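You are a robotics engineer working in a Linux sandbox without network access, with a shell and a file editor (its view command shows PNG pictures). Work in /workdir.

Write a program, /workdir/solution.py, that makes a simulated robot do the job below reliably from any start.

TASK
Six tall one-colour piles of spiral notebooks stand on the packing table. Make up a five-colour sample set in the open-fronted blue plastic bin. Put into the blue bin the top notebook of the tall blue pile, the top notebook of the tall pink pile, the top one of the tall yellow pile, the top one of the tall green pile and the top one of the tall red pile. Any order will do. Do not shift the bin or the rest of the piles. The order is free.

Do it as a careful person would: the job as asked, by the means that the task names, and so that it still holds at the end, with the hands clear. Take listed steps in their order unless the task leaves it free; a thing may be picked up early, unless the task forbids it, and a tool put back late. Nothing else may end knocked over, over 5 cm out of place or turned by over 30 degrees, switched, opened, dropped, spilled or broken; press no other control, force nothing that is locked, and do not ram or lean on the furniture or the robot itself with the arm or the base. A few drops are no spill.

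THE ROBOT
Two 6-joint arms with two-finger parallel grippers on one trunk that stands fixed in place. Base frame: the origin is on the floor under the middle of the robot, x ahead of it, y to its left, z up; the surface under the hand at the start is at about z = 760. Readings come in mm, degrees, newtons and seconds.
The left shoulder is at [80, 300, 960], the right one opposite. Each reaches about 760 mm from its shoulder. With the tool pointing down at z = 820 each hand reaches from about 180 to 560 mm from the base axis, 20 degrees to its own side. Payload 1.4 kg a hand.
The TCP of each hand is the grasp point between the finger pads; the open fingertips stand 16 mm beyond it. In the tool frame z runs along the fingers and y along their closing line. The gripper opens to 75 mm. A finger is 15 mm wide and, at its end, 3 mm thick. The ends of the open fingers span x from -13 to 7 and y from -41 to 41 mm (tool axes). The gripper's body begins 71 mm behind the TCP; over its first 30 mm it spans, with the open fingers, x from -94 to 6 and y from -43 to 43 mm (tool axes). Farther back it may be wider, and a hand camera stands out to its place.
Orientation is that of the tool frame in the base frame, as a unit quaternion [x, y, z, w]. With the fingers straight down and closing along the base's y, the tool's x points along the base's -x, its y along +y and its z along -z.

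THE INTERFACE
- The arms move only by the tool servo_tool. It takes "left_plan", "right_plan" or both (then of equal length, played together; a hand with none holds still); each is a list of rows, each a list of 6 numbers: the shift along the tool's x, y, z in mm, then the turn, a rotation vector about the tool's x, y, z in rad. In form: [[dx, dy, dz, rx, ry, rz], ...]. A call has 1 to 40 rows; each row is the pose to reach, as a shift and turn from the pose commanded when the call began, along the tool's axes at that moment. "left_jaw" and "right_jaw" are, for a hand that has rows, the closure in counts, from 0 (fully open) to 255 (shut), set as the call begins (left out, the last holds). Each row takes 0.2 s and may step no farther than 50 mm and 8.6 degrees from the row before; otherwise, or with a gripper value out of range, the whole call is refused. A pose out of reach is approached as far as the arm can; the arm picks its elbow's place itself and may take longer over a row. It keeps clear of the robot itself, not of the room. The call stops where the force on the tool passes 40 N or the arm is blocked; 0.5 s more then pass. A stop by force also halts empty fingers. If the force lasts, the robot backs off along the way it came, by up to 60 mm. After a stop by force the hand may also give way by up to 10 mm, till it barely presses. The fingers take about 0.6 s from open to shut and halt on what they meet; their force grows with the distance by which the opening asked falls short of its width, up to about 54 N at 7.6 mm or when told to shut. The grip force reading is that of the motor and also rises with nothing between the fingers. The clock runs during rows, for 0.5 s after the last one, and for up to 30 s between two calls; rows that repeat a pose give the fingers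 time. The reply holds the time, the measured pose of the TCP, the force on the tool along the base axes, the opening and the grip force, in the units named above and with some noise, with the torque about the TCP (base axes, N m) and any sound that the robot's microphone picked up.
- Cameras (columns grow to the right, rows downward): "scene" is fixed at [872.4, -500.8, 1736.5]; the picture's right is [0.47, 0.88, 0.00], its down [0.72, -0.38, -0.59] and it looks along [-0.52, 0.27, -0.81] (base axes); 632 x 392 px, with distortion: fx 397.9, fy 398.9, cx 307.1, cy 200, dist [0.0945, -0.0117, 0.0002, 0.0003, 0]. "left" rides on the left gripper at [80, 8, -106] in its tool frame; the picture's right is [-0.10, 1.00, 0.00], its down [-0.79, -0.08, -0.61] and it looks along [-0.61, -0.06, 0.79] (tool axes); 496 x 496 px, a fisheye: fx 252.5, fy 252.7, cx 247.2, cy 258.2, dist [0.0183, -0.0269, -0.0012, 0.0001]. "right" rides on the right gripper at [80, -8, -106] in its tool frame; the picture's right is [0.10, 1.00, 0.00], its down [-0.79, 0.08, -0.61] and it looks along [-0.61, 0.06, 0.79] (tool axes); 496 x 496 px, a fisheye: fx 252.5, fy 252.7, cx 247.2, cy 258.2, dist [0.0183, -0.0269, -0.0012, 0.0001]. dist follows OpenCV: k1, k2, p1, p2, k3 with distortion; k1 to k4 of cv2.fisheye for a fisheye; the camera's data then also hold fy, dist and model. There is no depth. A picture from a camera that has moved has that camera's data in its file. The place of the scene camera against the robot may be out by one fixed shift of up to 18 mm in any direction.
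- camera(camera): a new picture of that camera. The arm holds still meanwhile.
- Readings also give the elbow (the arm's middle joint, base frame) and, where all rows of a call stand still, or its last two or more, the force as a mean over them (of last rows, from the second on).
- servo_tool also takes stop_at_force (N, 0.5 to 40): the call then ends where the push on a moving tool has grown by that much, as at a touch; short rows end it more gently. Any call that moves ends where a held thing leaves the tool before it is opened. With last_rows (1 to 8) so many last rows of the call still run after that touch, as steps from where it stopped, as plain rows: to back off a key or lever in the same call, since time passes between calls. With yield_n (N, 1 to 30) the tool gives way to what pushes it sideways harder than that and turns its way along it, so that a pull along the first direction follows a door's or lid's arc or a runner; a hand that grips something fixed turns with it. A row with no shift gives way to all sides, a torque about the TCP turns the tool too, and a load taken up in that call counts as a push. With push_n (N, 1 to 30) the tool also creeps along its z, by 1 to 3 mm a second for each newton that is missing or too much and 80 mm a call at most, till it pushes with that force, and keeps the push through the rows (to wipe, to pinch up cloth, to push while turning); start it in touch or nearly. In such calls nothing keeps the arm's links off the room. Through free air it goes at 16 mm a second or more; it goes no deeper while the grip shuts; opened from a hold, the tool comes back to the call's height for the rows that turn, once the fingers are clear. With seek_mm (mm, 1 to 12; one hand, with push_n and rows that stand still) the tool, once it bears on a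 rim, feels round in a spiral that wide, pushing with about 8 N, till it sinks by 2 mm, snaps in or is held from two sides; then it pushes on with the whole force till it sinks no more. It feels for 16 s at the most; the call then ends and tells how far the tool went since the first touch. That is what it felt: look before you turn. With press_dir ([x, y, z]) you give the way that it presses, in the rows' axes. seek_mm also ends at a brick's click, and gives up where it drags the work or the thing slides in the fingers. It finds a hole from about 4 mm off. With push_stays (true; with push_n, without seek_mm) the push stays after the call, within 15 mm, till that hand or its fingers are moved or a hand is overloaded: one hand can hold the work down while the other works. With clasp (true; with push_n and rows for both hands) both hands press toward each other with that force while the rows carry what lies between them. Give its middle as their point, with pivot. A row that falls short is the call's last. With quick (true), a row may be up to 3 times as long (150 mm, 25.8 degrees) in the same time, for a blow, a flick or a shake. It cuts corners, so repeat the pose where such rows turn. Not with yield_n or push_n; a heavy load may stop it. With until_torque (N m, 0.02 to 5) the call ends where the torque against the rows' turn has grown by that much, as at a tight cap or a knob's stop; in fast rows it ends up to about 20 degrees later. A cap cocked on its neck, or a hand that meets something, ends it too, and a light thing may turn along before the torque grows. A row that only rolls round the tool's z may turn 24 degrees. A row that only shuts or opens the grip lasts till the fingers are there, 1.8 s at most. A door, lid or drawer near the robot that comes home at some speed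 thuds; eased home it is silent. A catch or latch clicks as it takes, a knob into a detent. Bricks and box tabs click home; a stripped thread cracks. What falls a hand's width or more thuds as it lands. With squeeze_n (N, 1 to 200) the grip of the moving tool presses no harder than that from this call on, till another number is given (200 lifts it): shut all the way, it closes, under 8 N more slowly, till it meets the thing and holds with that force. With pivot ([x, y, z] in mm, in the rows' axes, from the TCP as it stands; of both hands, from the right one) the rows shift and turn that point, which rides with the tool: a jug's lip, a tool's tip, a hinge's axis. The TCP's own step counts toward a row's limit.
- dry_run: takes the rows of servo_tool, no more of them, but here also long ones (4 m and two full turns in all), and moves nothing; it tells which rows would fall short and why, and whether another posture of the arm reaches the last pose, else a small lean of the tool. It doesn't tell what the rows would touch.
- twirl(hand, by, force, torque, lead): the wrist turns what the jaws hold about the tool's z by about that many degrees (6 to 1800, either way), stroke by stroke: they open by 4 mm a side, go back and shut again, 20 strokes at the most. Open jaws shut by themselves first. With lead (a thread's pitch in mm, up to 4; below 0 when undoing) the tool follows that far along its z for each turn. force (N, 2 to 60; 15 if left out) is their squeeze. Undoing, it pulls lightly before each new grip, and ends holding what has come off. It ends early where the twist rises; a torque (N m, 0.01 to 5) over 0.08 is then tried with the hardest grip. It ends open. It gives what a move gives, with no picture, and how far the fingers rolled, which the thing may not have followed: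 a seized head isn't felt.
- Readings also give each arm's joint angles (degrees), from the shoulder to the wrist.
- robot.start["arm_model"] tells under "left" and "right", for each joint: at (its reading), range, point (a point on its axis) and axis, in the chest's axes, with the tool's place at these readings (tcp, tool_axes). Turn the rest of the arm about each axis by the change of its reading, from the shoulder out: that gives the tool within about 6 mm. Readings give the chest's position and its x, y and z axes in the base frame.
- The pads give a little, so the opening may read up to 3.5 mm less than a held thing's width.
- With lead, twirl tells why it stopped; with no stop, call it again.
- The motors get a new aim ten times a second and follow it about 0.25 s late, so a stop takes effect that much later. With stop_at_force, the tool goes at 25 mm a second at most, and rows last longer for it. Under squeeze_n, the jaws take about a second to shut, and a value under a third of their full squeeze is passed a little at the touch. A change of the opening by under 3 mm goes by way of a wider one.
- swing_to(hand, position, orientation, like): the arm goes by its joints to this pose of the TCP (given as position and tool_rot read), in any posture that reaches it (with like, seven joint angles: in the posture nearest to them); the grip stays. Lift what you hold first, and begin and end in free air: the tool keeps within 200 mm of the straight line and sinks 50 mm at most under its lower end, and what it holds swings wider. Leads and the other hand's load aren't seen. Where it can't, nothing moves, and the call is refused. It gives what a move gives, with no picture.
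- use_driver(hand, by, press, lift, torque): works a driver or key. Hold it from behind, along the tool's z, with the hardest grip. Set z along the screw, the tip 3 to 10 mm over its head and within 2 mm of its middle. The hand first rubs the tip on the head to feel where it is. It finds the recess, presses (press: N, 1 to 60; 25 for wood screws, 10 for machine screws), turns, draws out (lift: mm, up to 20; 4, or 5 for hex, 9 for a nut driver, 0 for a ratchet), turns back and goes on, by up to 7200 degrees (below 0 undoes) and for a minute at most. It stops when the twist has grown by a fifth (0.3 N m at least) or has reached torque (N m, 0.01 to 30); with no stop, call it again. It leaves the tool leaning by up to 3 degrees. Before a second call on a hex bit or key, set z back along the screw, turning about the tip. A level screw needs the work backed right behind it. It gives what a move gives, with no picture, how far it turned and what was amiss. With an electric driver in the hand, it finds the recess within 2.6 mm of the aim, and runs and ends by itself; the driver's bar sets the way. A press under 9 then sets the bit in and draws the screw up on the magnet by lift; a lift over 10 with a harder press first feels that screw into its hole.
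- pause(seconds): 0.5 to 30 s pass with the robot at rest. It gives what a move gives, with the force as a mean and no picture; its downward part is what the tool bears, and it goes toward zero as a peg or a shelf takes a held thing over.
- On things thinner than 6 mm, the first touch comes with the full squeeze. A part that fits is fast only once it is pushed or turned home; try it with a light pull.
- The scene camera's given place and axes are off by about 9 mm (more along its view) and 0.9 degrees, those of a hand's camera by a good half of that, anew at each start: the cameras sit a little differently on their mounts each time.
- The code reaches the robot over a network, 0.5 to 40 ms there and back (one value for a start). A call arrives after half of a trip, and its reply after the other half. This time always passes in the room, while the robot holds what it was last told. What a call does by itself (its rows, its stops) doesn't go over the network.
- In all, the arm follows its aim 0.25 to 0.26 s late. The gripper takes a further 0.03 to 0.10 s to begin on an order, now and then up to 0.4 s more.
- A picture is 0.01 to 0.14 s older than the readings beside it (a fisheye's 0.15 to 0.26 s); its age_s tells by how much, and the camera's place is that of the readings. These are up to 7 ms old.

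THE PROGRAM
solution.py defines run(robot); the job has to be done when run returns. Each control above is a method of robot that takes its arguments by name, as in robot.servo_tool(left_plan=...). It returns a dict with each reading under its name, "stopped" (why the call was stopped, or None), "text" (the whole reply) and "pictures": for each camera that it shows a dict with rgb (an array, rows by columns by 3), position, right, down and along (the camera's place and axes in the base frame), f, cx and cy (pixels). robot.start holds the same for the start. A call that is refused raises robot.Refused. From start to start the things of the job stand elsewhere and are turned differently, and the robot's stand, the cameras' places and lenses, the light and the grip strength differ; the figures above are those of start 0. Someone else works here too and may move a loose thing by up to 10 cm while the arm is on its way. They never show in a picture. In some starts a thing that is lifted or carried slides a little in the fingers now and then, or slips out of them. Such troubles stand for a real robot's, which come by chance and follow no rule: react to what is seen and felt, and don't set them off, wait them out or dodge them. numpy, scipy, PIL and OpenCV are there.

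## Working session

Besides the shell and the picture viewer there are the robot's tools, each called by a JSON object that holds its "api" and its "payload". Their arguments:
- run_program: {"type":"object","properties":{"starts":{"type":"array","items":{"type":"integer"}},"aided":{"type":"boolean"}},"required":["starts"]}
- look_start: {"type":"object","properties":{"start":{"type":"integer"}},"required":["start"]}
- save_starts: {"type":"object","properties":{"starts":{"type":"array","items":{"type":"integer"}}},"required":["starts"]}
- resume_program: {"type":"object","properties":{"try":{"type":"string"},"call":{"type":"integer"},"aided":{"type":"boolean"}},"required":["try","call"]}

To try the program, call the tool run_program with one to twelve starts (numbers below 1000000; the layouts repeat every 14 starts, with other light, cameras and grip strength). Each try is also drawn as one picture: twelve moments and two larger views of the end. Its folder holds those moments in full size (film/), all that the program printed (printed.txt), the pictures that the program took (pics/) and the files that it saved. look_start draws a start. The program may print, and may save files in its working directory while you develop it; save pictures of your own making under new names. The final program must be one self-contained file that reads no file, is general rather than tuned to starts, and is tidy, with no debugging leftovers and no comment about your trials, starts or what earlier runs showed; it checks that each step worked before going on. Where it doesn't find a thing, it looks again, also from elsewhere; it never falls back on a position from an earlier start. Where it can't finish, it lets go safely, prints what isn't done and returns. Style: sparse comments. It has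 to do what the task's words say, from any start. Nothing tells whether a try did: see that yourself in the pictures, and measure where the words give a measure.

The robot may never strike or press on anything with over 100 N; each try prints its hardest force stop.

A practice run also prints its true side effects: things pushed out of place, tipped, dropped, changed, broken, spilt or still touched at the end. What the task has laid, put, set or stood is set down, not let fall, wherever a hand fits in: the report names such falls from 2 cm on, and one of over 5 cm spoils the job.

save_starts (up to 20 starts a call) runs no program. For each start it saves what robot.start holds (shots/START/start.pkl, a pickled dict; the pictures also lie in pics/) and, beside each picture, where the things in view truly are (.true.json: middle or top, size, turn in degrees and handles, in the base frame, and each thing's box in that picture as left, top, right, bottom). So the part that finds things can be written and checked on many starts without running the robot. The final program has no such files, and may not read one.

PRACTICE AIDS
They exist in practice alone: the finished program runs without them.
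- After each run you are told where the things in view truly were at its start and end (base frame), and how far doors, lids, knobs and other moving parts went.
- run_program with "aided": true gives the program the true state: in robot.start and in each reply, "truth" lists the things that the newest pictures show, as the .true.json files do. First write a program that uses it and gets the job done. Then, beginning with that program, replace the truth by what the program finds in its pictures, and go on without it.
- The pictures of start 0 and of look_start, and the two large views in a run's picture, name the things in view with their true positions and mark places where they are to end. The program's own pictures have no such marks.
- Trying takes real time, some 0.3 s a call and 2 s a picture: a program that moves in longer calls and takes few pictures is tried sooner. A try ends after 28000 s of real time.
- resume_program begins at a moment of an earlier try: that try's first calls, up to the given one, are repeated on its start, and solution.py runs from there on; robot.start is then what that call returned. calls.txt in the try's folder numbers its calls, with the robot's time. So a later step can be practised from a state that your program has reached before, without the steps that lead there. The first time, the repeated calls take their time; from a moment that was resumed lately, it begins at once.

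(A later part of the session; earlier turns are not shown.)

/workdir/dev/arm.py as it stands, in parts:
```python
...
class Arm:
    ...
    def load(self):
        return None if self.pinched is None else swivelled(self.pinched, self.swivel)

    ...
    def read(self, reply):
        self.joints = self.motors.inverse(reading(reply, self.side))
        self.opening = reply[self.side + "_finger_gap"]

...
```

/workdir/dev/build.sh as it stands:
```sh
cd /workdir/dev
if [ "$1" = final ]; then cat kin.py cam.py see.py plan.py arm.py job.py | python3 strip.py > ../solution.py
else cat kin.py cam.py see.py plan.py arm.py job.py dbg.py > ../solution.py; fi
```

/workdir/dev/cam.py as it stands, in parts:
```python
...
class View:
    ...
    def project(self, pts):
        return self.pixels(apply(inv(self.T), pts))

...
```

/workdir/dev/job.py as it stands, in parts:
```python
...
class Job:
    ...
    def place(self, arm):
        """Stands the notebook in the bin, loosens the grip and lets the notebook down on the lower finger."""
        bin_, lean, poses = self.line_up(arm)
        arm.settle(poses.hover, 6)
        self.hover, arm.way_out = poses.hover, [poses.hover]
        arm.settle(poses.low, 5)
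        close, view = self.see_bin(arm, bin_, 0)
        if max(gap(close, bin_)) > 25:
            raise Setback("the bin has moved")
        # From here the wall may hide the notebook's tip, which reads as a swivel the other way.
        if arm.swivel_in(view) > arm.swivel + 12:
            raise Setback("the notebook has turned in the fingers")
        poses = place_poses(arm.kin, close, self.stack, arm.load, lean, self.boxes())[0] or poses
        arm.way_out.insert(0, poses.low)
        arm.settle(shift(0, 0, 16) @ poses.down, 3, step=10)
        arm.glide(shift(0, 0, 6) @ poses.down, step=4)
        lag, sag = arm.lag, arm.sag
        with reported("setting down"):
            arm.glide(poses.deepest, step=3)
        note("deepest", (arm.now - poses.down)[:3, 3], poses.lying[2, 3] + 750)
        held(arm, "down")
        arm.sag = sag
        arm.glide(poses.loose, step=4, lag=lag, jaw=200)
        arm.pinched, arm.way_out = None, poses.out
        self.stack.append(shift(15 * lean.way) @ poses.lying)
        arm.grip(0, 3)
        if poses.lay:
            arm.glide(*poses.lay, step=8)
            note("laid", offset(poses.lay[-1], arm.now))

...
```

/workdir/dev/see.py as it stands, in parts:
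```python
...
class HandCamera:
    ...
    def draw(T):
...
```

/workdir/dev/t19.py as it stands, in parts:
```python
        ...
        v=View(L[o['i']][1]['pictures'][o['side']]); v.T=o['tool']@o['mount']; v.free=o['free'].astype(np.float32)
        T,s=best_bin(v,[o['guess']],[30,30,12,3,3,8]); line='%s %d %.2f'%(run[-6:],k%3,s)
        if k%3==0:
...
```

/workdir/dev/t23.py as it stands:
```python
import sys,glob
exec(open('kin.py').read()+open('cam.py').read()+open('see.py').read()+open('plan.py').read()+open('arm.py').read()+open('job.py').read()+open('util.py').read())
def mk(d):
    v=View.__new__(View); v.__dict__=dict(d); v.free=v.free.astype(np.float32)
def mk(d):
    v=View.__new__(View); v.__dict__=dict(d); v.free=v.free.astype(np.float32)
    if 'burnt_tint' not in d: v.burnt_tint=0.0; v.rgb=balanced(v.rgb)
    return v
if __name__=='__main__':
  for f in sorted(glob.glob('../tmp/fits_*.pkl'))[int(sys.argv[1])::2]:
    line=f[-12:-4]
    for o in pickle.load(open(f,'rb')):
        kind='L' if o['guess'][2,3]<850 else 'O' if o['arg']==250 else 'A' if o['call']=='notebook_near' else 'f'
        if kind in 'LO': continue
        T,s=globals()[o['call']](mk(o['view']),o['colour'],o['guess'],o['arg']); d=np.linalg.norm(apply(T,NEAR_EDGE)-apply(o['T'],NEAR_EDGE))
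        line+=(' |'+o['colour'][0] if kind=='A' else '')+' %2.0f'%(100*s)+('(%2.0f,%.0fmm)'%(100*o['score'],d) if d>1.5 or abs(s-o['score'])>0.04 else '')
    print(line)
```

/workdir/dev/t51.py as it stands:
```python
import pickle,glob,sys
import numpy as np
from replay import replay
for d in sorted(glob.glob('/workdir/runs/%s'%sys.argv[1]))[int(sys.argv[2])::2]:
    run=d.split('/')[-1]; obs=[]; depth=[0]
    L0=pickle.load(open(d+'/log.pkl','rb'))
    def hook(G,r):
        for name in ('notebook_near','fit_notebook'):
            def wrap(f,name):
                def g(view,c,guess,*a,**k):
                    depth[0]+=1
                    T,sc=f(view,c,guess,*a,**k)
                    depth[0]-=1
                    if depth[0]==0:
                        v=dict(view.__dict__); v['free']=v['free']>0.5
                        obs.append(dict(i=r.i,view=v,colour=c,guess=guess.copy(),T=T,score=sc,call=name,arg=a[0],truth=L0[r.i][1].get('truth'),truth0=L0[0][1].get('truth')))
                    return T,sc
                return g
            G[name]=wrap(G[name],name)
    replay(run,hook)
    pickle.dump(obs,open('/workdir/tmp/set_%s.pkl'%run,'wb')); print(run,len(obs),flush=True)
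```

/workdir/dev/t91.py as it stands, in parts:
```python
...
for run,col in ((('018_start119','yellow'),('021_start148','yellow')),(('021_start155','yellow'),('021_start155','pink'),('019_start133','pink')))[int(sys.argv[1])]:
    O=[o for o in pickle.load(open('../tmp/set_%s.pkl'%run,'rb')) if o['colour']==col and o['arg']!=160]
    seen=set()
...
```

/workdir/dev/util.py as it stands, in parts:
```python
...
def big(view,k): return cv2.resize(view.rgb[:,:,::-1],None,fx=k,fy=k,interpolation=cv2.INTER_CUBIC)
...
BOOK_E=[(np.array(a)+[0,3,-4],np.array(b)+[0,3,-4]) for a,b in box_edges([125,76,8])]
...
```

```bash
cd /workdir/runs && for s in 1 7 6; do echo "== $s"; grep -h 'TEST odd\|^grip\|^(\|SETB\|true bin\|!!\|WEAK' 025_start$s/notes.txt | cut -c1-95 | uniq | sed 's/SETBACK //; s/the notebook has turned in the fingers/TURNED/; s/  */ /g' | tr '\n' ';'; echo; done; cd ../dev; cat t48.py; (OMP_NUM_THREADS=1 python3 t51.py '025_start[67]' 0 & OMP_NUM_THREADS=1 python3 t51.py '025_start[67]' 1; wait) | grep 025
```

```text
== 1
 true bin ([321.0, -118.0, 822.0], 180.0);TEST odd (1, 25, -20);(-1, 0, 66, 1, 0) 5;grip 22 22 5.07;(-1, 0, 66, 1, 0) 1;grip 22 22 0.00;(-1, 0, 66, 1, 0) 1;grip -24 -24 5.11; true bin ([321.0, -118.0, 822.0], 179.0);pink TEST;(-1, 0, 74, 1, 0) 8;grip 0 0 0.00;(-1, 0, 74, 1, 0) 8;grip 0 0 0.00;TEST odd (-1, 25, 28);(1, 8, 58, 1, 0) 2;grip 32 32 2.12;(1, 8, 58, 1, -12) 1;grip 32 32 0.00;(1, 8, 58, 1, -12) 1;grip 20 21 2.57;TEST odd (-1, 25, 20);WEAK 0.73 [ 0.4 0.2 -0.1 0.1 -0.1 -0.5];(1, 0, 66, 1, 0) 6;grip 23 23 2.24;(1, 0, 58, 1, 0) 0;grip 23 23 0.00;(1, 0, 58, 1, 0) 0;grip -24 -24 3.35;(-1, 0, 74, 1, 0) 9;grip 0 0 0.00;(-1, 0, 74, 1, 0) 9;grip 0 0 0.00;
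== 7
 true bin ([457.0, 362.0, 822.0], 100.0);TEST odd (1, 25, -20);(-1, 0, 66, 1, 0) 5;grip 21 21 6.81;(-1, 0, 66, 1, 0) 1;grip 21 21 0.00;(-1, 0, 66, 1, 0) 1;grip -24 -24 4.14;pink TEST;TEST odd (1, 25, -28);WEAK 0.41 [-9.1 3. 0.4 0.3 0.4 -0.4];yellow lost sight of the notebook;TEST odd (1, 25, -28);WEAK 0.73 [ 1.8 -8.1 -1.8 -0.8 -0. -2.1];WEAK 0.67 [-0.7 -0.5 0.5 -0. -0.4 -0.1];(-1, 0, 74, 1, 0) 8;grip 37 37 5.69;(-1, 0, 74, 1, 0) 0;grip 36 36 0.00;(-1, 0, 58, 1, 12) 1;grip 36 36 0.00;(-1, 0, 58, 1, 12) 1;grip 11 11 4.42;TEST odd (1, 25, -20);(-1, 0, 74, 1, 0) 9;grip 24 24 6.27;(-1, 0, 74, 1, 0) 4;grip 24 24 0.00;(-1, 0, 74, 1, 0) 4;grip 23 6 0.67;(-1, 0, 74, 1, 0) 10;grip -1 -1 0.00;(-1, 0, 74, 1, 0) 10;grip -4 -8 1.63;TEST odd (-1, 25, 28);(-1, 0, 74, 1, 0) 10;grip 31 31 3.27;(-1, 0, 74, 1, 0) 5;grip 31 31 0.00;(-1, 0, 74, 1, 0) 5;grip 32 32 0.00;
== 6
 true bin ([418.0, 184.0, 822.0], -33.0);TEST odd (1, 25, -20);(1, 0, 50, 1, 0) 1;grip 24 24 7.48;(1, 8, 58, 1, 0) 0;grip 24 24 0.00;(1, 8, 58, 1, 0) 0;grip -3 -3 2.22;pink TEST;TEST odd (1, 25, -28);WEAK 0.32 [ 5.1 -17.2 -1.7 -1.3 -2.1 -4.3];yellow lost sight of the notebook;TEST odd (1, 25, -38);WEAK 0.54 [ 1.2 -8.1 1. -0.5 0.4 -0.8];green lost sight of the notebook;TEST odd (1, 25, -20);(1, 0, 58, 1, 0) 4;grip 24 24 5.80;(1, 0, 58, 1, 0) 0;grip 24 24 0.00;(1, 0, 58, 1, 0) 0;grip 0 0 4.84;(1, 0, 58, 1, 0) 5;grip 1 1 0.00;(1, 0, 58, 1, 0) 5;grip -12 -12 1.17;TEST odd (1, 25, -28);WEAK 0.48 [-6.6 3.5 2.5 0.6 1. -0.9];yellow lost sight of the notebook;TEST odd (1, 25, -28);(1, 0, 58, 1, 0) 7;grip 32 32 6.15;(1, 0, 58, 1, 0) 1;grip 32 32 0.00;(1, 0, 58, 1, 0) 1;grip 14 14 2.09; true bin ([421.0, 185.0, 822.0], -33.0);TEST odd (1, 25, -28);(1, 0, 58, 1, 0) 7;grip 31 31 5.43;(1, 0, 58, 1, 0) 2;grip 31 31 0.00;(1, 0, 58, 1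, 0) 2;grip 15 15 0.98; true bin ([433.0, 188.0, 822.0], -35.0);
__name__='x'; exec(open('t23.py').read())
from replay import replay
import os
run=sys.argv[1]; colour=sys.argv[2]
obs=[]
def hook(G,r):
    for name in ('notebook_near','fit_notebook'):
        def wrap(f,name):
            def g(view,c,guess,*a,**k):
                depth[0]+=1
                T,sc=f(view,c,guess,*a,**k)
                depth[0]-=1
                if depth[0]==0: obs.append(dict(i=r.i,view=dict(view.__dict__),colour=c,guess=guess.copy(),T=T,score=sc,call=name,arg=a[0],truth=L0[r.i][1].get('truth')))
                return T,sc
            return g
        G[name]=wrap(G[name],name)
depth=[0]
L0=pickle.load(open(glob.glob('/workdir/runs/%s*'%run)[0]+'/log.pkl','rb'))
replay(run,hook)
pickle.dump(obs,open('../tmp/fits2_%s.pkl'%run,'wb'))
ims=[]
for o in obs:
    if o['colour']!=colour: continue
    v=mk(o['view']); im=big(v,2)
    draw(im,v,o['guess'],BOOK_E,(255,0,0),2); draw(im,v,o['T'],BOOK_E,(0,0,255),2)
    c=(v.project(o['guess'][:3,3])*2).astype(int); c=np.clip(c,200,992-200)
    im=im[c[1]-200:c[1]+200,c[0]-200:c[0]+200].copy()
    cv2.putText(im,'%d %s %.2f'%(o['i'],o['call'][:4],o['score']),(5,15),0,0.5,(0,255,0)); ims.append(im)
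    print(sample(v.rgb,v.project(apply(o['guess'],[[[25,10,0],[-40,10,0]]]))),o['i'],o['call'],o['score'],o['guess'][:3,3],o['T'][:3,3])
ims=ims[:4]
while len(ims)%4: ims.append(ims[0]*0)
cv2.imwrite('../tmp/a.png',np.vstack([np.hstack(ims[i:i+4]) for i in range(0,len(ims),4)]))
025_start7 30
025_start6 33
```

```bash
cd /workdir/dev; cat > t98.py <<'E'
__name__='x'; exec(open('t23.py').read())
ims=[]
for run in sys.argv[1:]:
    O=pickle.load(open('../tmp/set_%s.pkl'%run,'rb')); last=None
    for o in O:
        if o['call']=='notebook_near' and o['arg']==45:
            v=mk(o['view']); im=big(v,2)
            draw(im,v,o['guess'],BOOK_E,(255,0,0),2); draw(im,v,o['T'],BOOK_E,(0,0,255),2)
            im[cv2.resize(v.free,None,fx=2,fy=2)<0.5]//=2
            c=(v.project(o['guess'][:3,3])*2).astype(int); c=np.clip(c,200,992-200)
            im=im[c[1]-200:c[1]+200,c[0]-200:c[0]+200].copy()
            cv2.putText(im,'%s %d %.2f'%(run[9:],o['i'],o['score']),(5,15),0,0.5,(0,255,0)); ims.append(im)
ims=ims[:8]
while len(ims)%4: ims.append(ims[0]*0)
cv2.imwrite('../tmp/a.png',np.vstack([np.hstack(ims[i:i+4]) for i in range(0,len(ims),4)]))
E
python3 t98.py 025_start7 025_start6; grep -h '^choose' ../runs/01[89]_*/notes.txt ../runs/02[13]_*/notes.txt | awk '{print $3,$5}' | sort | uniq -c | tr '\n' ';'
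```

```text
     41 (-1, 0);     17 (-1, 10);     14 (-1, 20);      2 (-1, 30);     18 (1, -10);      2 (1, -20);     91 (1, 0);
```

View /workdir/tmp/a.png

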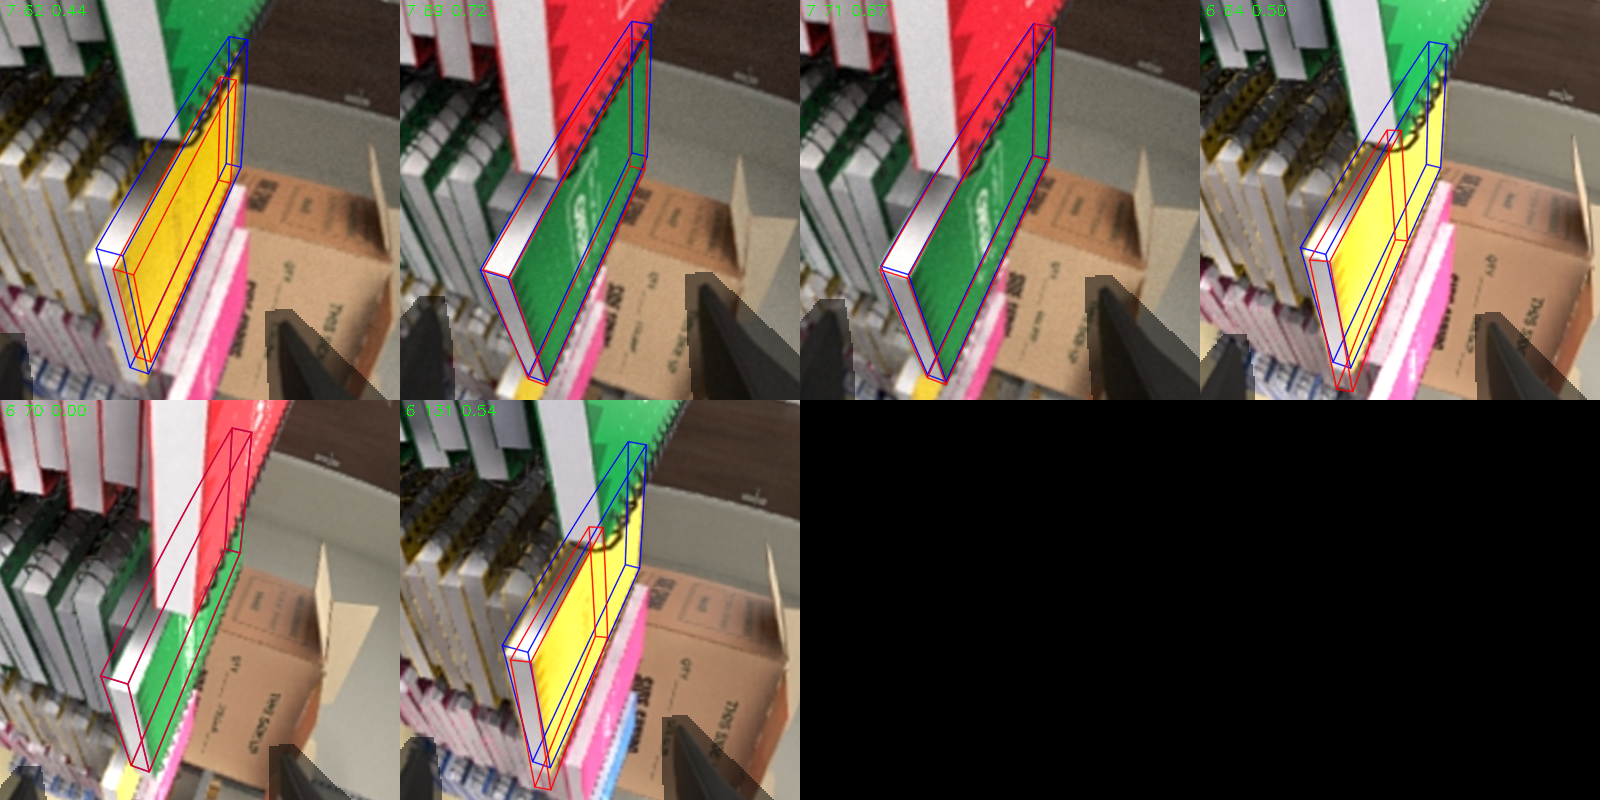

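```bash
cd /workdir/dev && sh build.sh final && python3 lint.py && cp ../solution.py final2.py && grep -n "note(\|held(\|TEST" ../solution.py
```

```text
1428 lines; long: []
[] False
```

{"api": "run_program", "payload": {"starts": [157,159,160,161,162,163,164,166,167,168,169,170]}}

```text
start 157: the program ran to its end; ended at 245 s after 137 calls; force stops 0; side effects: red notebook was dropped, not set down; spiral notebook was let fall 20 cm into its place; picture: runs/026_start157/film.png
truly, at the start (base frame, mm): spiral notebook middle [715.0, -75.0, 906.0], turned 90.0 degrees; parts bin middle [399.0, 61.0, 822.0], turned -113.0 degrees; spiral notebook middle [720.0, 28.0, 906.0], turned 90.0 degrees; spiral notebook middle [715.0, 142.0, 896.0], turned 90.0 degrees; spiral notebook middle [719.0, 372.0, 924.0], turned 90.0 degrees; spiral notebook middle [714.0, 262.0, 916.0], turned 90.0 degrees; far ear of the mailer box flap middle [572.0, -299.0, 826.0], turned to 0.0 degrees (shut 95.0, open 0.0); mailer box flap middle [681.0, -295.0, 826.0], turned to 0.1 degrees (shut 100.0, open 0.0); wrapped exercise book pack middle [696.0, -382.0, 854.0], turned -68.0 degrees; exercise book middle [688.0, -407.0, 832.0], turned -70.0 degrees; notebook cover middle [714.0, 267.0, 919.0], turned to -0.0 degrees (shut 0.0, open 185.0); notebook cover middle [719.0, 376.0, 928.0], turned to -0.0 degrees (shut 0.0, open 185.0); spiral notebook middle [732.0, 278.0, 896.0], turned -90.0 degrees; notebook cover middle [732.0, 273.0, 900.0], turned to -0.0 degrees (shut 0.0, open 185.0); stiff spiral notebook middle [733.0, 277.0, 878.0], turned -88.0 degrees; mailer box lid middle [696.0, -451.0, 826.0], turned to -0.0 degrees (shut 0.0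, open 170.0)
truly, at the end (base frame, mm): parts bin middle [399.0, 61.0, 822.0], turned -113.0 degrees; spiral notebook middle [436.0, 58.0, 789.0], turned 64.0 degrees; spiral notebook middle [552.0, 360.0, 765.0], turned 106.0 degrees; spiral notebook middle [448.0, 65.0, 798.0], turned 61.0 degrees; far ear of the mailer box flap middle [572.0, -299.0, 826.0], turned to 0.0 degrees (shut 95.0, open 0.0); notebook cover middle [551.0, 364.0, 761.0], turned to -0.0 degrees (shut 0.0, open 185.0); wrapped exercise book pack middle [696.0, -382.0, 854.0], turned -68.0 degrees; exercise book middle [688.0, -407.0, 832.0], turned -70.0 degrees; mailer box lid middle [696.0, -451.0, 826.0], turned to -0.0 degrees (shut 0.0, open 170.0); binding coil middle [689.0, 658.0, 886.0], turned -176.0 degrees; notebook cover middle [744.0, 373.0, 918.0], turned to -0.0 degrees (shut 0.0, open 185.0); notebook cover middle [744.0, 380.0, 909.0], turned to -0.0 degrees (shut 0.0, open 185.0); spiral notebook middle [744.0, 385.0, 905.0], turned -94.0 degrees; spiral notebook middle [744.0, 368.0, 913.0], turned 86.0 degrees; mailer box flap middle [681.0, -295.0, 826.0], turned to 0.1 degrees (shut 100.0, open 0.0); stiff spiral notebook middle [743.0, 369.0, 896.0], turned 88.0 degrees
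truly, parts that move: far ear of the mailer box flap turns from 95 (shut) to 0 (open) degrees: 0 at the start, 0 to 0 on the way, 0 at the end; mailer box flap turns from 100 (shut) to 0 (open) degrees: 0.1 at the start, 0.1 to 0.1 on the way, 0.1 at the end; notebook cover turns from 0 (shut) to 185 (open) degrees: -0 at the start, -0 to -0 on the way, -0 at the end; notebook cover turns from 0 (shut) to 185 (open) degrees: -0 at the start, -0 to -0 on the way, -0 at the end; notebook cover turns from 0 (shut) to 185 (open) degrees: -0 at the start, -0 to -0 on the way, -0 at the end; mailer box lid turns from 0 (shut) to 170 (open) degrees: -0 at the start, -0 to -0 on the way, -0 at the end; notebook cover turns from 0 (shut) to 185 (open) degrees: -0 at the start, -0 to -0 on the way, -0 at the end; notebook cover turns from 0 (shut) to 185 (open) degrees: -0 at the start, -0 to -0 on the way, -0 at the end
red: the left arm stopped in row 8 (left hand): the held thing left the tool; the commanded pose is now the measured one
red: the notebook is no longer on its pile
Not seen in the bin: red

start 159: the program ran to its end; ended at 265 s after 145 calls; force stops 0; side effects: blue notebook was dropped, not set down; pink notebook was dropped, not set down; red notebook was dropped, not set down; spiral notebook was let fall 21 cm into its place; spiral notebook was let fall 20 cm into its place; spiral notebook was let fall 21 cm into its place; picture: runs/026_start159/film.png
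truly, at the start (base frame, mm): spiral notebook middle [765.0, -25.0, 906.0], turned 90.0 degrees; parts bin middle [434.0, 160.0, 822.0], turned -89.0 degrees; spiral notebook middle [770.0, 78.0, 906.0], turned 90.0 degrees; spiral notebook middle [765.0, 192.0, 896.0], turned 90.0 degrees; spiral notebook middle [769.0, 422.0, 924.0], turned 90.0 degrees; spiral notebook middle [764.0, 312.0, 916.0], turned 90.0 degrees; far ear of the mailer box flap middle [622.0, -249.0, 826.0], turned to 0.0 degrees (shut 95.0, open 0.0); mailer box flap middle [731.0, -245.0, 826.0], turned to 0.1 degrees (shut 100.0, open 0.0); exercise book middle [738.0, -357.0, 832.0], turned -70.0 degrees; wrapped exercise book pack middle [746.0, -332.0, 854.0], turned -68.0 degrees; notebook cover middle [764.0, 317.0, 919.0], turned to -0.0 degrees (shut 0.0, open 185.0); mailer box lid middle [746.0, -401.0, 826.0], turned to -0.0 degrees (shut 0.0, open 170.0); mailer box middle [746.0, -398.0, 792.0], turned 95.0 degrees; notebook cover middle [765.0, 196.0, 900.0], turned to -0.0 degrees (shut 0.0, open 185.0); notebook cover middle [782.0, 323.0, 900.0], turned to -0.0 degrees (shut 0.0, open 185.0); spiral notebook middle [782.0, 328.0, 896.0], turned -90.0 degrees
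truly, at the end (base frame, mm): spiral notebook middle [662.0, 114.0, 765.0], turned 91.0 degrees; parts bin middle [434.0, 160.0, 822.0], turned -89.0 degrees; spiral notebook middle [651.0, 160.0, 772.0], turned 86.0 degrees; spiral notebook middle [630.0, 429.0, 765.0], turned 103.0 degrees; notebook cover middle [478.0, 186.0, 783.0], turned to -0.0 degrees (shut 0.0, open 185.0); notebook cover middle [478.0, 176.0, 773.0], turned to -0.0 degrees (shut 0.0, open 185.0); far ear of the mailer box flap middle [622.0, -249.0, 826.0], turned to 0.0 degrees (shut 95.0, open 0.0)
truly, parts that move: far ear of the mailer box flap turns from 95 (shut) to 0 (open) degrees: 0 at the start, 0 to 0 on the way, 0 at the end; mailer box flap turns from 100 (shut) to 0 (open) degrees: 0.1 at the start, 0.1 to 0.1 on the way, 0.1 at the end; notebook cover turns from 0 (shut) to 185 (open) degrees: -0 at the start, -0 to -0 on the way, -0 at the end; mailer box lid turns from 0 (shut) to 170 (open) degrees: -0 at the start, -0 to -0 on the way, -0 at the end; notebook cover turns from 0 (shut) to 185 (open) degrees: -0 at the start, -0 to -0 on the way, -0 at the end; notebook cover turns from 0 (shut) to 185 (open) degrees: -0 at the start, -0 to -0 on the way, -0 at the end; notebook cover turns from 0 (shut) to 185 (open) degrees: -0 at the start, -0 to -0 on the way, -0 at the end; notebook cover turns from 0 (shut) to 185 (open) degrees: -0 at the start, -0 to -0 on the way, -0 at the end
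blue: the left arm stopped in row 12 (left hand): the held thing left the tool; the commanded pose is now the measured one
blue: the notebook does not show in the bin
pink: the left arm stopped in row 10 (left hand): the held thing left the tool; the commanded pose is now the measured one
pink: the notebook does not show in the bin
red: the notebook has left the fingers
red: the notebook is no longer on its pile
blue: the notebook is no longer on its pile
pink: the notebook is no longer on its pile
Not seen in the bin: blue, pink, red

start 160: the program ran to its end; ended at 256 s after 136 calls; force stops 0; side effects: red notebook was dropped, not set down; spiral notebook was let fall 17 cm into its place; picture: runs/026_start160/film.png
truly, at the start (base frame, mm): spiral notebook middle [715.0, -75.0, 906.0], turned 90.0 degrees; parts bin middle [418.0, 184.0, 822.0], turned -33.0 degrees; spiral notebook middle [720.0, 28.0, 906.0], turned 90.0 degrees; spiral notebook middle [715.0, 142.0, 896.0], turned 90.0 degrees; spiral notebook middle [719.0, 372.0, 924.0], turned 90.0 degrees; spiral notebook middle [714.0, 262.0, 916.0], turned 90.0 degrees; far ear of the mailer box flap middle [572.0, -299.0, 826.0], turned to 0.0 degrees (shut 95.0, open 0.0); mailer box flap middle [681.0, -295.0, 826.0], turned to 0.1 degrees (shut 100.0, open 0.0); wrapped exercise book pack middle [696.0, -382.0, 854.0], turned -68.0 degrees; exercise book middle [688.0, -407.0, 832.0], turned -70.0 degrees; notebook cover middle [714.0, 267.0, 919.0], turned to -0.0 degrees (shut 0.0, open 185.0); notebook cover middle [719.0, 376.0, 928.0], turned to -0.0 degrees (shut 0.0, open 185.0); spiral notebook middle [732.0, 278.0, 896.0], turned -90.0 degrees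; notebook cover middle [732.0, 273.0, 900.0], turned to -0.0 degrees (shut 0.0, open 185.0); stiff spiral notebook middle [733.0, 277.0, 878.0], turned -88.0 degrees; mailer box lid middle [696.0, -451.0, 826.0], turned to -0.0 degrees (shut 0.0, open 170.0)
truly, at the end (base frame, mm): spiral notebook middle [429.0, 231.0, 769.0], turned 144.0 degrees; parts bin middle [418.0, 184.0, 822.0], turned -33.0 degrees; spiral notebook middle [428.0, 230.0, 780.0], turned 142.0 degrees; spiral notebook middle [435.0, 228.0, 791.0], turned 142.0 degrees; spiral notebook middle [640.0, 401.0, 812.0], turned 88.0 degrees; spiral notebook middle [425.0, 233.0, 799.0], turned 146.0 degrees; notebook cover middle [420.0, 236.0, 802.0], turned to -0.0 degrees (shut 0.0, open 185.0); notebook cover middle [431.0, 231.0, 794.0], turned to -0.0 degrees (shut 0.0, open 185.0); far ear of the mailer box flap middle [572.0, -299.0, 826.0], turned to 0.0 degrees (shut 95.0, open 0.0); notebook cover middle [424.0, 234.0, 784.0], turned to -0.0 degrees (shut 0.0, open 185.0); notebook cover middle [643.0, 406.0, 809.0], turned to -0.0 degrees (shut 0.0, open 185.0); exercise book middle [688.0, -407.0, 832.0], turned -70.0 degrees; wrapped exercise book pack middle [696.0, -382.0, 854.0], turned -68.0 degrees; mailer box lid middle [696.0, -451.0, 826.0], turned to -0.0 degrees (shut 0.0, open 170.0); notebook cover middle [744.0, 373.0, 918.0], turned to -0.0 degrees (shut 0.0, open 185.0); notebook cover middle [744.0, 380.0, 909.0], turned to -0.0 degrees (shut 0.0, open 185.0)
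truly, parts that move: far ear of the mailer box flap turns from 95 (shut) to 0 (open) degrees: 0 at the start, 0 to 0 on the way, 0 at the end; mailer box flap turns from 100 (shut) to 0 (open) degrees: 0.1 at the start, 0.1 to 0.1 on the way, 0.1 at the end; notebook cover turns from 0 (shut) to 185 (open) degrees: -0 at the start, -0 to -0 on the way, -0 at the end; notebook cover turns from 0 (shut) to 185 (open) degrees: -0 at the start, -0 to -0 on the way, -0 at the end; notebook cover turns from 0 (shut) to 185 (open) degrees: -0 at the start, -0 to -0 on the way, -0 at the end; mailer box lid turns from 0 (shut) to 170 (open) degrees: -0 at the start, -0 to -0 on the way, -0 at the end; notebook cover turns from 0 (shut) to 185 (open) degrees: -0 at the start, -0 to -0 on the way, -0 at the end; notebook cover turns from 0 (shut) to 185 (open) degrees: -0 at the start, -0 to -0 on the way, -0 at the end
red: the left arm stopped in row 10 (left hand): the held thing left the tool; the commanded pose is now the measured one
red: the notebook does not show in the bin
red: the notebook is no longer on its pile
Not seen in the bin: red

start 161: the program ran to its end; ended at 252 s after 135 calls; force stops 0; side effects: none; picture: runs/026_start161/film.png
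truly, at the start (base frame, mm): spiral notebook middle [715.0, -25.0, 906.0], turned 90.0 degrees; parts bin middle [457.0, 362.0, 822.0], turned 100.0 degrees; spiral notebook middle [720.0, 78.0, 906.0], turned 90.0 degrees; spiral notebook middle [715.0, 192.0, 896.0], turned 90.0 degrees; spiral notebook middle [719.0, 422.0, 924.0], turned 90.0 degrees; spiral notebook middle [714.0, 312.0, 916.0], turned 90.0 degrees; far ear of the mailer box flap middle [572.0, -249.0, 826.0], turned to 0.0 degrees (shut 95.0, open 0.0); mailer box flap middle [681.0, -245.0, 826.0], turned to 0.1 degrees (shut 100.0, open 0.0); exercise book middle [688.0, -357.0, 832.0], turned -70.0 degrees; wrapped exercise book pack middle [696.0, -332.0, 854.0], turned -68.0 degrees; notebook cover middle [714.0, 317.0, 919.0], turned to -0.0 degrees (shut 0.0, open 185.0); mailer box lid middle [696.0, -401.0, 826.0], turned to -0.0 degrees (shut 0.0, open 170.0); mailer box middle [696.0, -398.0, 792.0], turned 95.0 degrees; notebook cover middle [715.0, 196.0, 900.0], turned to -0.0 degrees (shut 0.0, open 185.0); notebook cover middle [732.0, 323.0, 900.0], turned to -0.0 degrees (shut 0.0, open 185.0); spiral notebook middle [732.0, 328.0, 896.0], turned -90.0 degrees
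truly, at the end (base frame, mm): spiral notebook middle [506.0, 352.0, 769.0], turned 103.0 degrees; parts bin middle [457.0, 362.0, 822.0], turned 100.0 degrees; spiral notebook middle [497.0, 392.0, 809.0], turned 99.0 degrees; notebook cover middle [496.0, 398.0, 811.0], turned to -0.0 degrees (shut 0.0, open 185.0); notebook cover middle [505.0, 357.0, 773.0], turned to -0.0 degrees (shut 0.0, open 185.0); far ear of the mailer box flap middle [572.0, -249.0, 826.0], turned to 0.0 degrees (shut 95.0, open 0.0); exercise book middle [688.0, -357.0, 832.0], turned -70.0 degrees; notebook cover middle [744.0, 423.0, 918.0], turned to -0.0 degrees (shut 0.0, open 185.0); mailer box lid middle [696.0, -401.0, 826.0], turned to -0.0 degrees (shut 0.0, open 170.0); spiral notebook middle [744.0, 418.0, 913.0], turned 86.0 degrees; wrapped exercise book pack middle [696.0, -332.0, 854.0], turned -68.0 degrees; notebook cover middle [744.0, 430.0, 909.0], turned to -0.0 degrees (shut 0.0, open 185.0); spiral notebook middle [744.0, 435.0, 905.0], turned -94.0 degrees; stiff spiral notebook middle [743.0, 419.0, 896.0], turned 88.0 degrees; stiff spiral notebook middle [746.0, 435.0, 888.0], turned -94.0 degrees; spiral notebook middle [732.0, 328.0, 896.0], turned -90.0 degrees
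truly, parts that move: far ear of the mailer box flap turns from 95 (shut) to 0 (open) degrees: 0 at the start, 0 to 0 on the way, 0 at the end; mailer box flap turns from 100 (shut) to 0 (open) degrees: 0.1 at the start, 0.1 to 0.1 on the way, 0.1 at the end; notebook cover turns from 0 (shut) to 185 (open) degrees: -0 at the start, -0 to -0 on the way, -0 at the end; mailer box lid turns from 0 (shut) to 170 (open) degrees: -0 at the start, -0 to -0 on the way, -0 at the end; notebook cover turns from 0 (shut) to 185 (open) degrees: -0 at the start, -0 to -0 on the way, -0 at the end; notebook cover turns from 0 (shut) to 185 (open) degrees: -0 at the start, -0 to -0 on the way, -0 at the end; notebook cover turns from 0 (shut) to 185 (open) degrees: -0 at the start, -0 to -0 on the way, -0 at the end; notebook cover turns from 0 (shut) to 185 (open) degrees: -0 at the start, -0 to -0 on the way, -0 at the end
All five notebooks lie in the bin.

start 162: the program ran to its end; ended at 254 s after 141 calls; force stops 0; side effects: none; picture: runs/026_start162/film.png
truly, at the start (base frame, mm): spiral notebook middle [715.0, -75.0, 906.0], turned 90.0 degrees; parts bin middle [390.0, 99.0, 822.0], turned -45.0 degrees; spiral notebook middle [720.0, 28.0, 906.0], turned 90.0 degrees; spiral notebook middle [715.0, 142.0, 896.0], turned 90.0 degrees; spiral notebook middle [719.0, 372.0, 924.0], turned 90.0 degrees; spiral notebook middle [714.0, 262.0, 916.0], turned 90.0 degrees; far ear of the mailer box flap middle [572.0, -299.0, 826.0], turned to 0.0 degrees (shut 95.0, open 0.0); mailer box flap middle [681.0, -295.0, 826.0], turned to 0.1 degrees (shut 100.0, open 0.0); wrapped exercise book pack middle [696.0, -382.0, 854.0], turned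 -68.0 degrees; exercise book middle [688.0, -407.0, 832.0], turned -70.0 degrees; notebook cover middle [714.0, 267.0, 919.0], turned to -0.0 degrees (shut 0.0, open 185.0); notebook cover middle [719.0, 376.0, 928.0], turned to -0.0 degrees (shut 0.0, open 185.0); spiral notebook middle [732.0, 278.0, 896.0], turned -90.0 degrees; stiff spiral notebook middle [733.0, 277.0, 878.0], turned -88.0 degrees; stiff spiral notebook middle [735.0, 261.0, 887.0], turned 91.0 degrees; stiff spiral notebook middle [736.0, 277.0, 861.0], turned -90.0 degrees
truly, at the end (base frame, mm): parts bin middle [390.0, 99.0, 822.0], turned -45.0 degrees; spiral notebook middle [417.0, 137.0, 811.0], turned 132.0 degrees; far ear of the mailer box flap middle [572.0, -299.0, 826.0], turned to 0.0 degrees (shut 95.0, open 0.0); notebook cover middle [404.0, 150.0, 802.0], turned to -0.0 degrees (shut 0.0, open 185.0); notebook cover middle [414.0, 141.0, 814.0], turned to -0.0 degrees (shut 0.0, open 185.0); notebook cover middle [408.0, 146.0, 773.0], turned to -0.0 degrees (shut 0.0, open 185.0); exercise book middle [688.0, -407.0, 832.0], turned -70.0 degrees; wrapped exercise book pack middle [696.0, -382.0, 854.0], turned -68.0 degrees; mailer box lid middle [696.0, -451.0, 826.0], turned to -0.0 degrees (shut 0.0, open 170.0); notebook cover middle [744.0, 373.0, 918.0], turned to -0.0 degrees (shut 0.0, open 185.0); notebook cover middle [744.0, 380.0, 909.0], turned to -0.0 degrees (shut 0.0, open 185.0); spiral notebook middle [744.0, 385.0, 905.0], turned -94.0 degrees; spiral notebook middle [743.0, 368.0, 913.0], turned 86.0 degrees; binding coil middle [689.0, 658.0, 886.0], turned -176.0 degrees; stiff spiral notebook middle [743.0, 369.0, 896.0], turned 88.0 degrees;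 stiff spiral notebook middle [746.0, 385.0, 888.0], turned -94.0 degrees
truly, parts that move: far ear of the mailer box flap turns from 95 (shut) to 0 (open) degrees: 0 at the start, 0 to 0 on the way, 0 at the end; mailer box flap turns from 100 (shut) to 0 (open) degrees: 0.1 at the start, 0.1 to 0.1 on the way, 0.1 at the end; notebook cover turns from 0 (shut) to 185 (open) degrees: -0 at the start, -0 to -0 on the way, -0 at the end; notebook cover turns from 0 (shut) to 185 (open) degrees: -0 at the start, -0 to -0 on the way, -0 at the end; mailer box lid turns from 0 (shut) to 170 (open) degrees: -0 at the start, -0 to -0 on the way, -0 at the end; notebook cover turns from 0 (shut) to 185 (open) degrees: -0 at the start, -0 to -0 on the way, -0 at the end; notebook cover turns from 0 (shut) to 185 (open) degrees: -0 at the start, -0 to -0 on the way, -0 at the end; near ear of the mailer box flap turns from 95 (shut) to 0 (open) degrees: 0 at the start, 0 to 0 on the way, 0 at the end
All five notebooks lie in the bin.

start 163: the program ran to its end; ended at 261 s after 139 calls; force stops 0; side effects: none; picture: runs/026_start163/film.png
truly, at the start (base frame, mm): spiral notebook middle [715.0, -125.0, 906.0], turned 90.0 degrees; parts bin middle [392.0, 56.0, 822.0], turned 175.0 degrees; spiral notebook middle [720.0, -22.0, 906.0], turned 90.0 degrees; spiral notebook middle [715.0, 92.0, 896.0], turned 90.0 degrees; spiral notebook middle [719.0, 322.0, 924.0], turned 90.0 degrees; spiral notebook middle [714.0, 212.0, 916.0], turned 90.0 degrees; far ear of the mailer box flap middle [572.0, -349.0, 826.0], turned to 0.0 degrees (shut 95.0, open 0.0); mailer box flap middle [681.0, -345.0, 826.0], turned to 0.1 degrees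 (shut 100.0, open 0.0); notebook cover middle [719.0, 326.0, 928.0], turned to -0.0 degrees (shut 0.0, open 185.0); wrapped exercise book pack middle [696.0, -432.0, 854.0], turned -68.0 degrees; notebook cover middle [714.0, 217.0, 919.0], turned to -0.0 degrees (shut 0.0, open 185.0); exercise book middle [688.0, -457.0, 832.0], turned -70.0 degrees; spiral notebook middle [732.0, 228.0, 896.0], turned -90.0 degrees; stiff spiral notebook middle [733.0, 227.0, 878.0], turned -88.0 degrees; notebook cover middle [732.0, 223.0, 900.0], turned to -0.0 degrees (shut 0.0, open 185.0); stiff spiral notebook middle [743.0, 320.0, 896.0], turned 88.0 degrees
truly, at the end (base frame, mm): parts bin middle [392.0, 56.0, 822.0], turned 175.0 degrees; spiral notebook middle [387.0, 99.0, 779.0], turned 168.0 degrees; spiral notebook middle [376.0, 100.0, 789.0], turned 166.0 degrees; spiral notebook middle [378.0, 6.0, 802.0], turned -6.0 degrees; spiral notebook middle [385.0, 10.0, 793.0], turned 6.0 degrees; far ear of the mailer box flap middle [572.0, -349.0, 826.0], turned to 0.0 degrees (shut 95.0, open 0.0); wrapped exercise book pack middle [696.0, -432.0, 854.0], turned -68.0 degrees; exercise book middle [688.0, -457.0, 832.0], turned -70.0 degrees; mailer box lid middle [696.0, -501.0, 826.0], turned to -0.0 degrees (shut 0.0, open 170.0); mailer box flap middle [681.0, -345.0, 826.0], turned to 0.1 degrees (shut 100.0, open 0.0); notebook cover middle [771.0, 453.0, 944.0], turned to -0.0 degrees (shut 0.0, open 185.0); spiral notebook middle [771.0, 448.0, 940.0], turned 84.0 degrees; spiral notebook middle [744.0, 336.0, 905.0], turned -94.0 degrees; notebook cover middle [744.0, 323.0, 918.0], turned to -0.0 degrees (shut 0.0, open 185.0); notebook cover middle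 [371.0, 101.0, 792.0], turned to -0.0 degrees (shut 0.0, open 185.0); notebook cover middle [770.0, 452.0, 926.0], turned to -0.0 degrees (shut 0.0, open 185.0)
truly, parts that move: far ear of the mailer box flap turns from 95 (shut) to 0 (open) degrees: 0 at the start, 0 to 0 on the way, 0 at the end; mailer box flap turns from 100 (shut) to 0 (open) degrees: 0.1 at the start, 0.1 to 0.1 on the way, 0.1 at the end; notebook cover turns from 0 (shut) to 185 (open) degrees: -0 at the start, -0 to -0 on the way, -0 at the end; notebook cover turns from 0 (shut) to 185 (open) degrees: -0 at the start, -0 to -0 on the way, -0 at the end; notebook cover turns from 0 (shut) to 185 (open) degrees: -0 at the start, -0 to -0 on the way, -0 at the end; notebook cover turns from 0 (shut) to 185 (open) degrees: -0 at the start, -0 to -0 on the way, -0 at the end; mailer box lid turns from 0 (shut) to 170 (open) degrees: -0 at the start, -0 to -0 on the way, -0 at the end; notebook cover turns from 0 (shut) to 185 (open) degrees: -0 at the start, -0 to -0 on the way, -0 at the end
All five notebooks lie in the bin.

start 164: the program ran to its end; ended at 248 s after 138 calls; force stops 0; side effects: none; picture: runs/026_start164/film.png
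truly, at the start (base frame, mm): spiral notebook middle [417.0, -523.0, 906.0], turned 45.0 degrees; parts bin middle [344.0, -140.0, 822.0], turned 109.0 degrees; spiral notebook middle [494.0, -454.0, 906.0], turned 45.0 degrees; spiral notebook middle [570.0, -370.0, 896.0], turned 45.0 degrees; spiral notebook middle [736.0, -210.0, 924.0], turned 45.0 degrees; spiral notebook middle [654.0, -284.0, 916.0], turned 45.0 degrees; far ear of the mailer box flap middle [158.0, -581.0, 826.0], turned to 0.0 degrees (shut 95.0, open 0.0); mailer box flap middle [238.0, -655.0, 826.0], turned to 0.1 degrees (shut 100.0, open 0.0); wrapped exercise book pack middle [187.0, -727.0, 854.0], turned -113.0 degrees; exercise book middle [163.0, -739.0, 832.0], turned -115.0 degrees; mailer box lid middle [138.0, -776.0, 826.0], turned to -0.0 degrees (shut 0.0, open 170.0); near ear of the mailer box flap middle [325.0, -719.0, 826.0], turned to 0.0 degrees (shut 95.0, open 0.0); mailer box middle [140.0, -774.0, 792.0], turned 50.0 degrees; notebook cover middle [420.0, -520.0, 910.0], turned to -0.0 degrees (shut 0.0, open 185.0); spiral notebook middle [432.0, -547.0, 895.0], turned 55.0 degrees; notebook cover middle [434.0, -543.0, 900.0], turned to -0.0 degrees (shut 0.0, open 185.0)
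truly, at the end (base frame, mm): parts bin middle [344.0, -140.0, 822.0], turned 109.0 degrees; spiral notebook middle [390.0, -133.0, 780.0], turned 114.0 degrees; spiral notebook middle [388.0, -133.0, 791.0], turned 114.0 degrees; spiral notebook middle [378.0, -111.0, 808.0], turned 107.0 degrees; spiral notebook middle [378.0, -120.0, 799.0], turned 118.0 degrees; notebook cover middle [434.0, -543.0, 900.0], turned to -0.0 degrees (shut 0.0, open 185.0); spiral notebook middle [431.0, -547.0, 896.0], turned 55.0 degrees; notebook cover middle [441.0, -537.0, 891.0], turned to -0.0 degrees (shut 0.0, open 185.0); spiral notebook middle [443.0, -533.0, 887.0], turned -123.0 degrees; stiff spiral notebook middle [434.0, -545.0, 878.0], turned 55.0 degrees; stiff spiral notebook middle [446.0, -532.0, 870.0], turned -124.0 degrees; spiral notebook middle [513.0, -469.0, 896.0], turned 50.0 degrees; stiff spiral notebook middle [438.0, -545.0, 861.0], turned 55.0 degrees; notebook cover middle [516.0, -465.0, 900.0], turned to -0.0 degrees (shut 0.0, open 185.0); stiff spiral notebook middle [449.0, -532.0, 852.0], turned -125.0 degrees; notebook cover middle [518.0, -459.0, 891.0], turned to -0.0 degrees (shut 0.0, open 185.0)
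truly, parts that move: far ear of the mailer box flap turns from 95 (shut) to 0 (open) degrees: 0 at the start, 0 to 0 on the way, 0 at the end; mailer box flap turns from 100 (shut) to 0 (open) degrees: 0.1 at the start, 0.1 to 0.1 on the way, 0.1 at the end; mailer box lid turns from 0 (shut) to 170 (open) degrees: -0 at the start, -0 to -0 on the way, -0 at the end; near ear of the mailer box flap turns from 95 (shut) to 0 (open) degrees: 0 at the start, 0 to 0 on the way, 0 at the end; notebook cover turns from 0 (shut) to 185 (open) degrees: -0 at the start, -0 to -0 on the way, -0 at the end; notebook cover turns from 0 (shut) to 185 (open) degrees: -0 at the start, -0 to -0 on the way, -0 at the end; notebook cover turns from 0 (shut) to 185 (open) degrees: -0 at the start, -0 to -0 on the way, -0 at the end; notebook cover turns from 0 (shut) to 185 (open) degrees: -0 at the start, -0 to -0 on the way, -0 at the end
All five notebooks lie in the bin.

start 166: the program ran to its end; ended at 275 s after 143 calls; force stops 0; side effects: none; picture: runs/026_start166/film.png
truly, at the start (base frame, mm): spiral notebook middle [715.0, -175.0, 906.0], turned 90.0 degrees; parts bin middle [374.0, -140.0, 822.0], turned -173.0 degrees; spiral notebook middle [720.0, -72.0, 906.0], turned 90.0 degrees; spiral notebook middle [715.0, 42.0, 896.0], turned 90.0 degrees; spiral notebook middle [719.0, 272.0, 924.0], turned 90.0 degrees; spiral notebook middle [714.0, 162.0, 916.0], turned 90.0 degrees; far ear of the mailer box flap middle [572.0, -399.0, 826.0], turned to 0.0 degrees (shut 95.0, open 0.0); mailer box flap middle [681.0, -395.0, 826.0], turned to 0.1 degrees (shut 100.0, open 0.0); notebook cover middle [715.0, -170.0, 910.0], turned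 to -0.0 degrees (shut 0.0, open 185.0); wrapped exercise book pack middle [696.0, -482.0, 854.0], turned -68.0 degrees; spiral notebook middle [742.0, -181.0, 895.0], turned 100.0 degrees; stiff spiral notebook middle [743.0, -178.0, 878.0], turned 100.0 degrees; notebook cover middle [741.0, -177.0, 900.0], turned to -0.0 degrees (shut 0.0, open 185.0); stiff spiral notebook middle [745.0, -176.0, 861.0], turned 100.0 degrees; notebook cover middle [741.0, -168.0, 891.0], turned to -0.0 degrees (shut 0.0, open 185.0); stiff spiral notebook middle [746.0, -174.0, 843.0], turned 98.0 degrees
truly, at the end (base frame, mm): parts bin middle [374.0, -140.0, 822.0], turned -173.0 degrees; spiral notebook middle [352.0, -104.0, 789.0], turned -178.0 degrees; spiral notebook middle [366.0, -193.0, 802.0], turned 7.0 degrees; spiral notebook middle [374.0, -187.0, 793.0], turned 17.0 degrees; far ear of the mailer box flap middle [572.0, -399.0, 826.0], turned to 0.0 degrees (shut 95.0, open 0.0); notebook cover middle [371.0, -194.0, 806.0], turned to -0.0 degrees (shut 0.0, open 185.0); notebook cover middle [378.0, -187.0, 798.0], turned to -0.0 degrees (shut 0.0, open 185.0); binding coil middle [689.0, 558.0, 886.0], turned -176.0 degrees; wrapped exercise book pack middle [696.0, -482.0, 854.0], turned -68.0 degrees; binding coil middle [704.0, 559.0, 886.0], turned -176.0 degrees; exercise book middle [688.0, -507.0, 832.0], turned -70.0 degrees; mailer box flap middle [681.0, -395.0, 826.0], turned to 0.1 degrees (shut 100.0, open 0.0); binding coil middle [718.0, 560.0, 886.0], turned -176.0 degrees; ream of copy paper middle [699.0, 567.0, 842.0], turned 93.0 degrees; mailer box lid middle [696.0, -551.0, 826.0], turned to -0.0 degrees (shut 0.0, open 170.0); copy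 paper box middle [699.0, 567.0, 844.0], turned 93.0 degrees
truly, parts that move: far ear of the mailer box flap turns from 95 (shut) to 0 (open) degrees: 0 at the start, 0 to 0 on the way, 0 at the end; mailer box flap turns from 100 (shut) to 0 (open) degrees: 0.1 at the start, 0.1 to 0.1 on the way, 0.1 at the end; notebook cover turns from 0 (shut) to 185 (open) degrees: -0 at the start, -0 to -0 on the way, -0 at the end; notebook cover turns from 0 (shut) to 185 (open) degrees: -0 at the start, -0 to -0 on the way, -0 at the end; notebook cover turns from 0 (shut) to 185 (open) degrees: -0 at the start, -0 to -0 on the way, -0 at the end; mailer box lid turns from 0 (shut) to 170 (open) degrees: -0 at the start, -0 to -0 on the way, -0 at the end; notebook cover turns from 0 (shut) to 185 (open) degrees: -0 at the start, -0 to -0 on the way, -0 at the end; notebook cover turns from 0 (shut) to 185 (open) degrees: -0 at the start, -0 to -0 on the way, -0 at the end
All five notebooks lie in the bin.

start 167: the program ran to its end; ended at 240 s after 147 calls; force stops 0; side effects: none; picture: runs/026_start167/film.png
truly, at the start (base frame, mm): spiral notebook middle [488.0, -594.0, 906.0], turned 45.0 degrees; parts bin middle [530.0, -47.0, 822.0], turned -133.0 degrees; spiral notebook middle [564.0, -525.0, 906.0], turned 45.0 degrees; spiral notebook middle [641.0, -441.0, 896.0], turned 45.0 degrees; spiral notebook middle [806.0, -281.0, 924.0], turned 45.0 degrees; spiral notebook middle [725.0, -355.0, 916.0], turned 45.0 degrees; far ear of the mailer box flap middle [228.0, -652.0, 826.0], turned to 0.0 degrees (shut 95.0, open 0.0); mailer box flap middle [309.0, -725.0, 826.0], turned to 0.1 degrees (shut 100.0, open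 0.0); wrapped exercise book pack middle [257.0, -798.0, 854.0], turned -113.0 degrees; exercise book middle [234.0, -810.0, 832.0], turned -115.0 degrees; mailer box lid middle [209.0, -847.0, 826.0], turned to -0.0 degrees (shut 0.0, open 170.0); mailer box middle [211.0, -844.0, 792.0], turned 50.0 degrees; near ear of the mailer box flap middle [396.0, -790.0, 826.0], turned to 0.0 degrees (shut 95.0, open 0.0); notebook cover middle [491.0, -591.0, 910.0], turned to -0.0 degrees (shut 0.0, open 185.0); spiral notebook middle [502.0, -618.0, 895.0], turned 55.0 degrees; stiff spiral notebook middle [505.0, -616.0, 878.0], turned 55.0 degrees
truly, at the end (base frame, mm): parts bin middle [530.0, -47.0, 822.0], turned -133.0 degrees; spiral notebook middle [556.0, -86.0, 790.0], turned 52.0 degrees; spiral notebook middle [580.0, -58.0, 805.0], turned 51.0 degrees; spiral notebook middle [560.0, -81.0, 800.0], turned 49.0 degrees; notebook cover middle [505.0, -614.0, 900.0], turned to -0.0 degrees (shut 0.0, open 185.0); spiral notebook middle [502.0, -618.0, 896.0], turned 55.0 degrees; notebook cover middle [511.0, -608.0, 891.0], turned to -0.0 degrees (shut 0.0, open 185.0); spiral notebook middle [514.0, -604.0, 887.0], turned -123.0 degrees; stiff spiral notebook middle [505.0, -616.0, 878.0], turned 55.0 degrees; stiff spiral notebook middle [516.0, -603.0, 870.0], turned -124.0 degrees; stiff spiral notebook middle [508.0, -616.0, 861.0], turned 55.0 degrees; spiral notebook middle [583.0, -539.0, 896.0], turned 50.0 degrees; notebook cover middle [586.0, -536.0, 900.0], turned to -0.0 degrees (shut 0.0, open 185.0); stiff spiral notebook middle [519.0, -603.0, 852.0], turned -125.0 degrees; notebook cover middle [589.0, -529.0, 891.0], turned to -0.0 degrees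 (shut 0.0, open 185.0); spiral notebook middle [592.0, -526.0, 888.0], turned -130.0 degrees
truly, parts that move: far ear of the mailer box flap turns from 95 (shut) to 0 (open) degrees: 0 at the start, 0 to 0 on the way, 0 at the end; mailer box flap turns from 100 (shut) to 0 (open) degrees: 0.1 at the start, 0.1 to 0.1 on the way, 0.1 at the end; mailer box lid turns from 0 (shut) to 170 (open) degrees: -0 at the start, -0 to -0 on the way, -0 at the end; near ear of the mailer box flap turns from 95 (shut) to 0 (open) degrees: 0 at the start, 0 to 0 on the way, 0 at the end; notebook cover turns from 0 (shut) to 185 (open) degrees: -0 at the start, -0 to -0 on the way, -0 at the end; notebook cover turns from 0 (shut) to 185 (open) degrees: -0 at the start, -0 to -0 on the way, -0 at the end; notebook cover turns from 0 (shut) to 185 (open) degrees: -0 at the start, -0 to -0 on the way, -0 at the end; notebook cover turns from 0 (shut) to 185 (open) degrees: -0 at the start, -0 to -0 on the way, -0 at the end
All five notebooks lie in the bin.

start 168: the program ran to its end; ended at 305 s after 161 calls; force stops 0; side effects: none; picture: runs/026_start168/film.png
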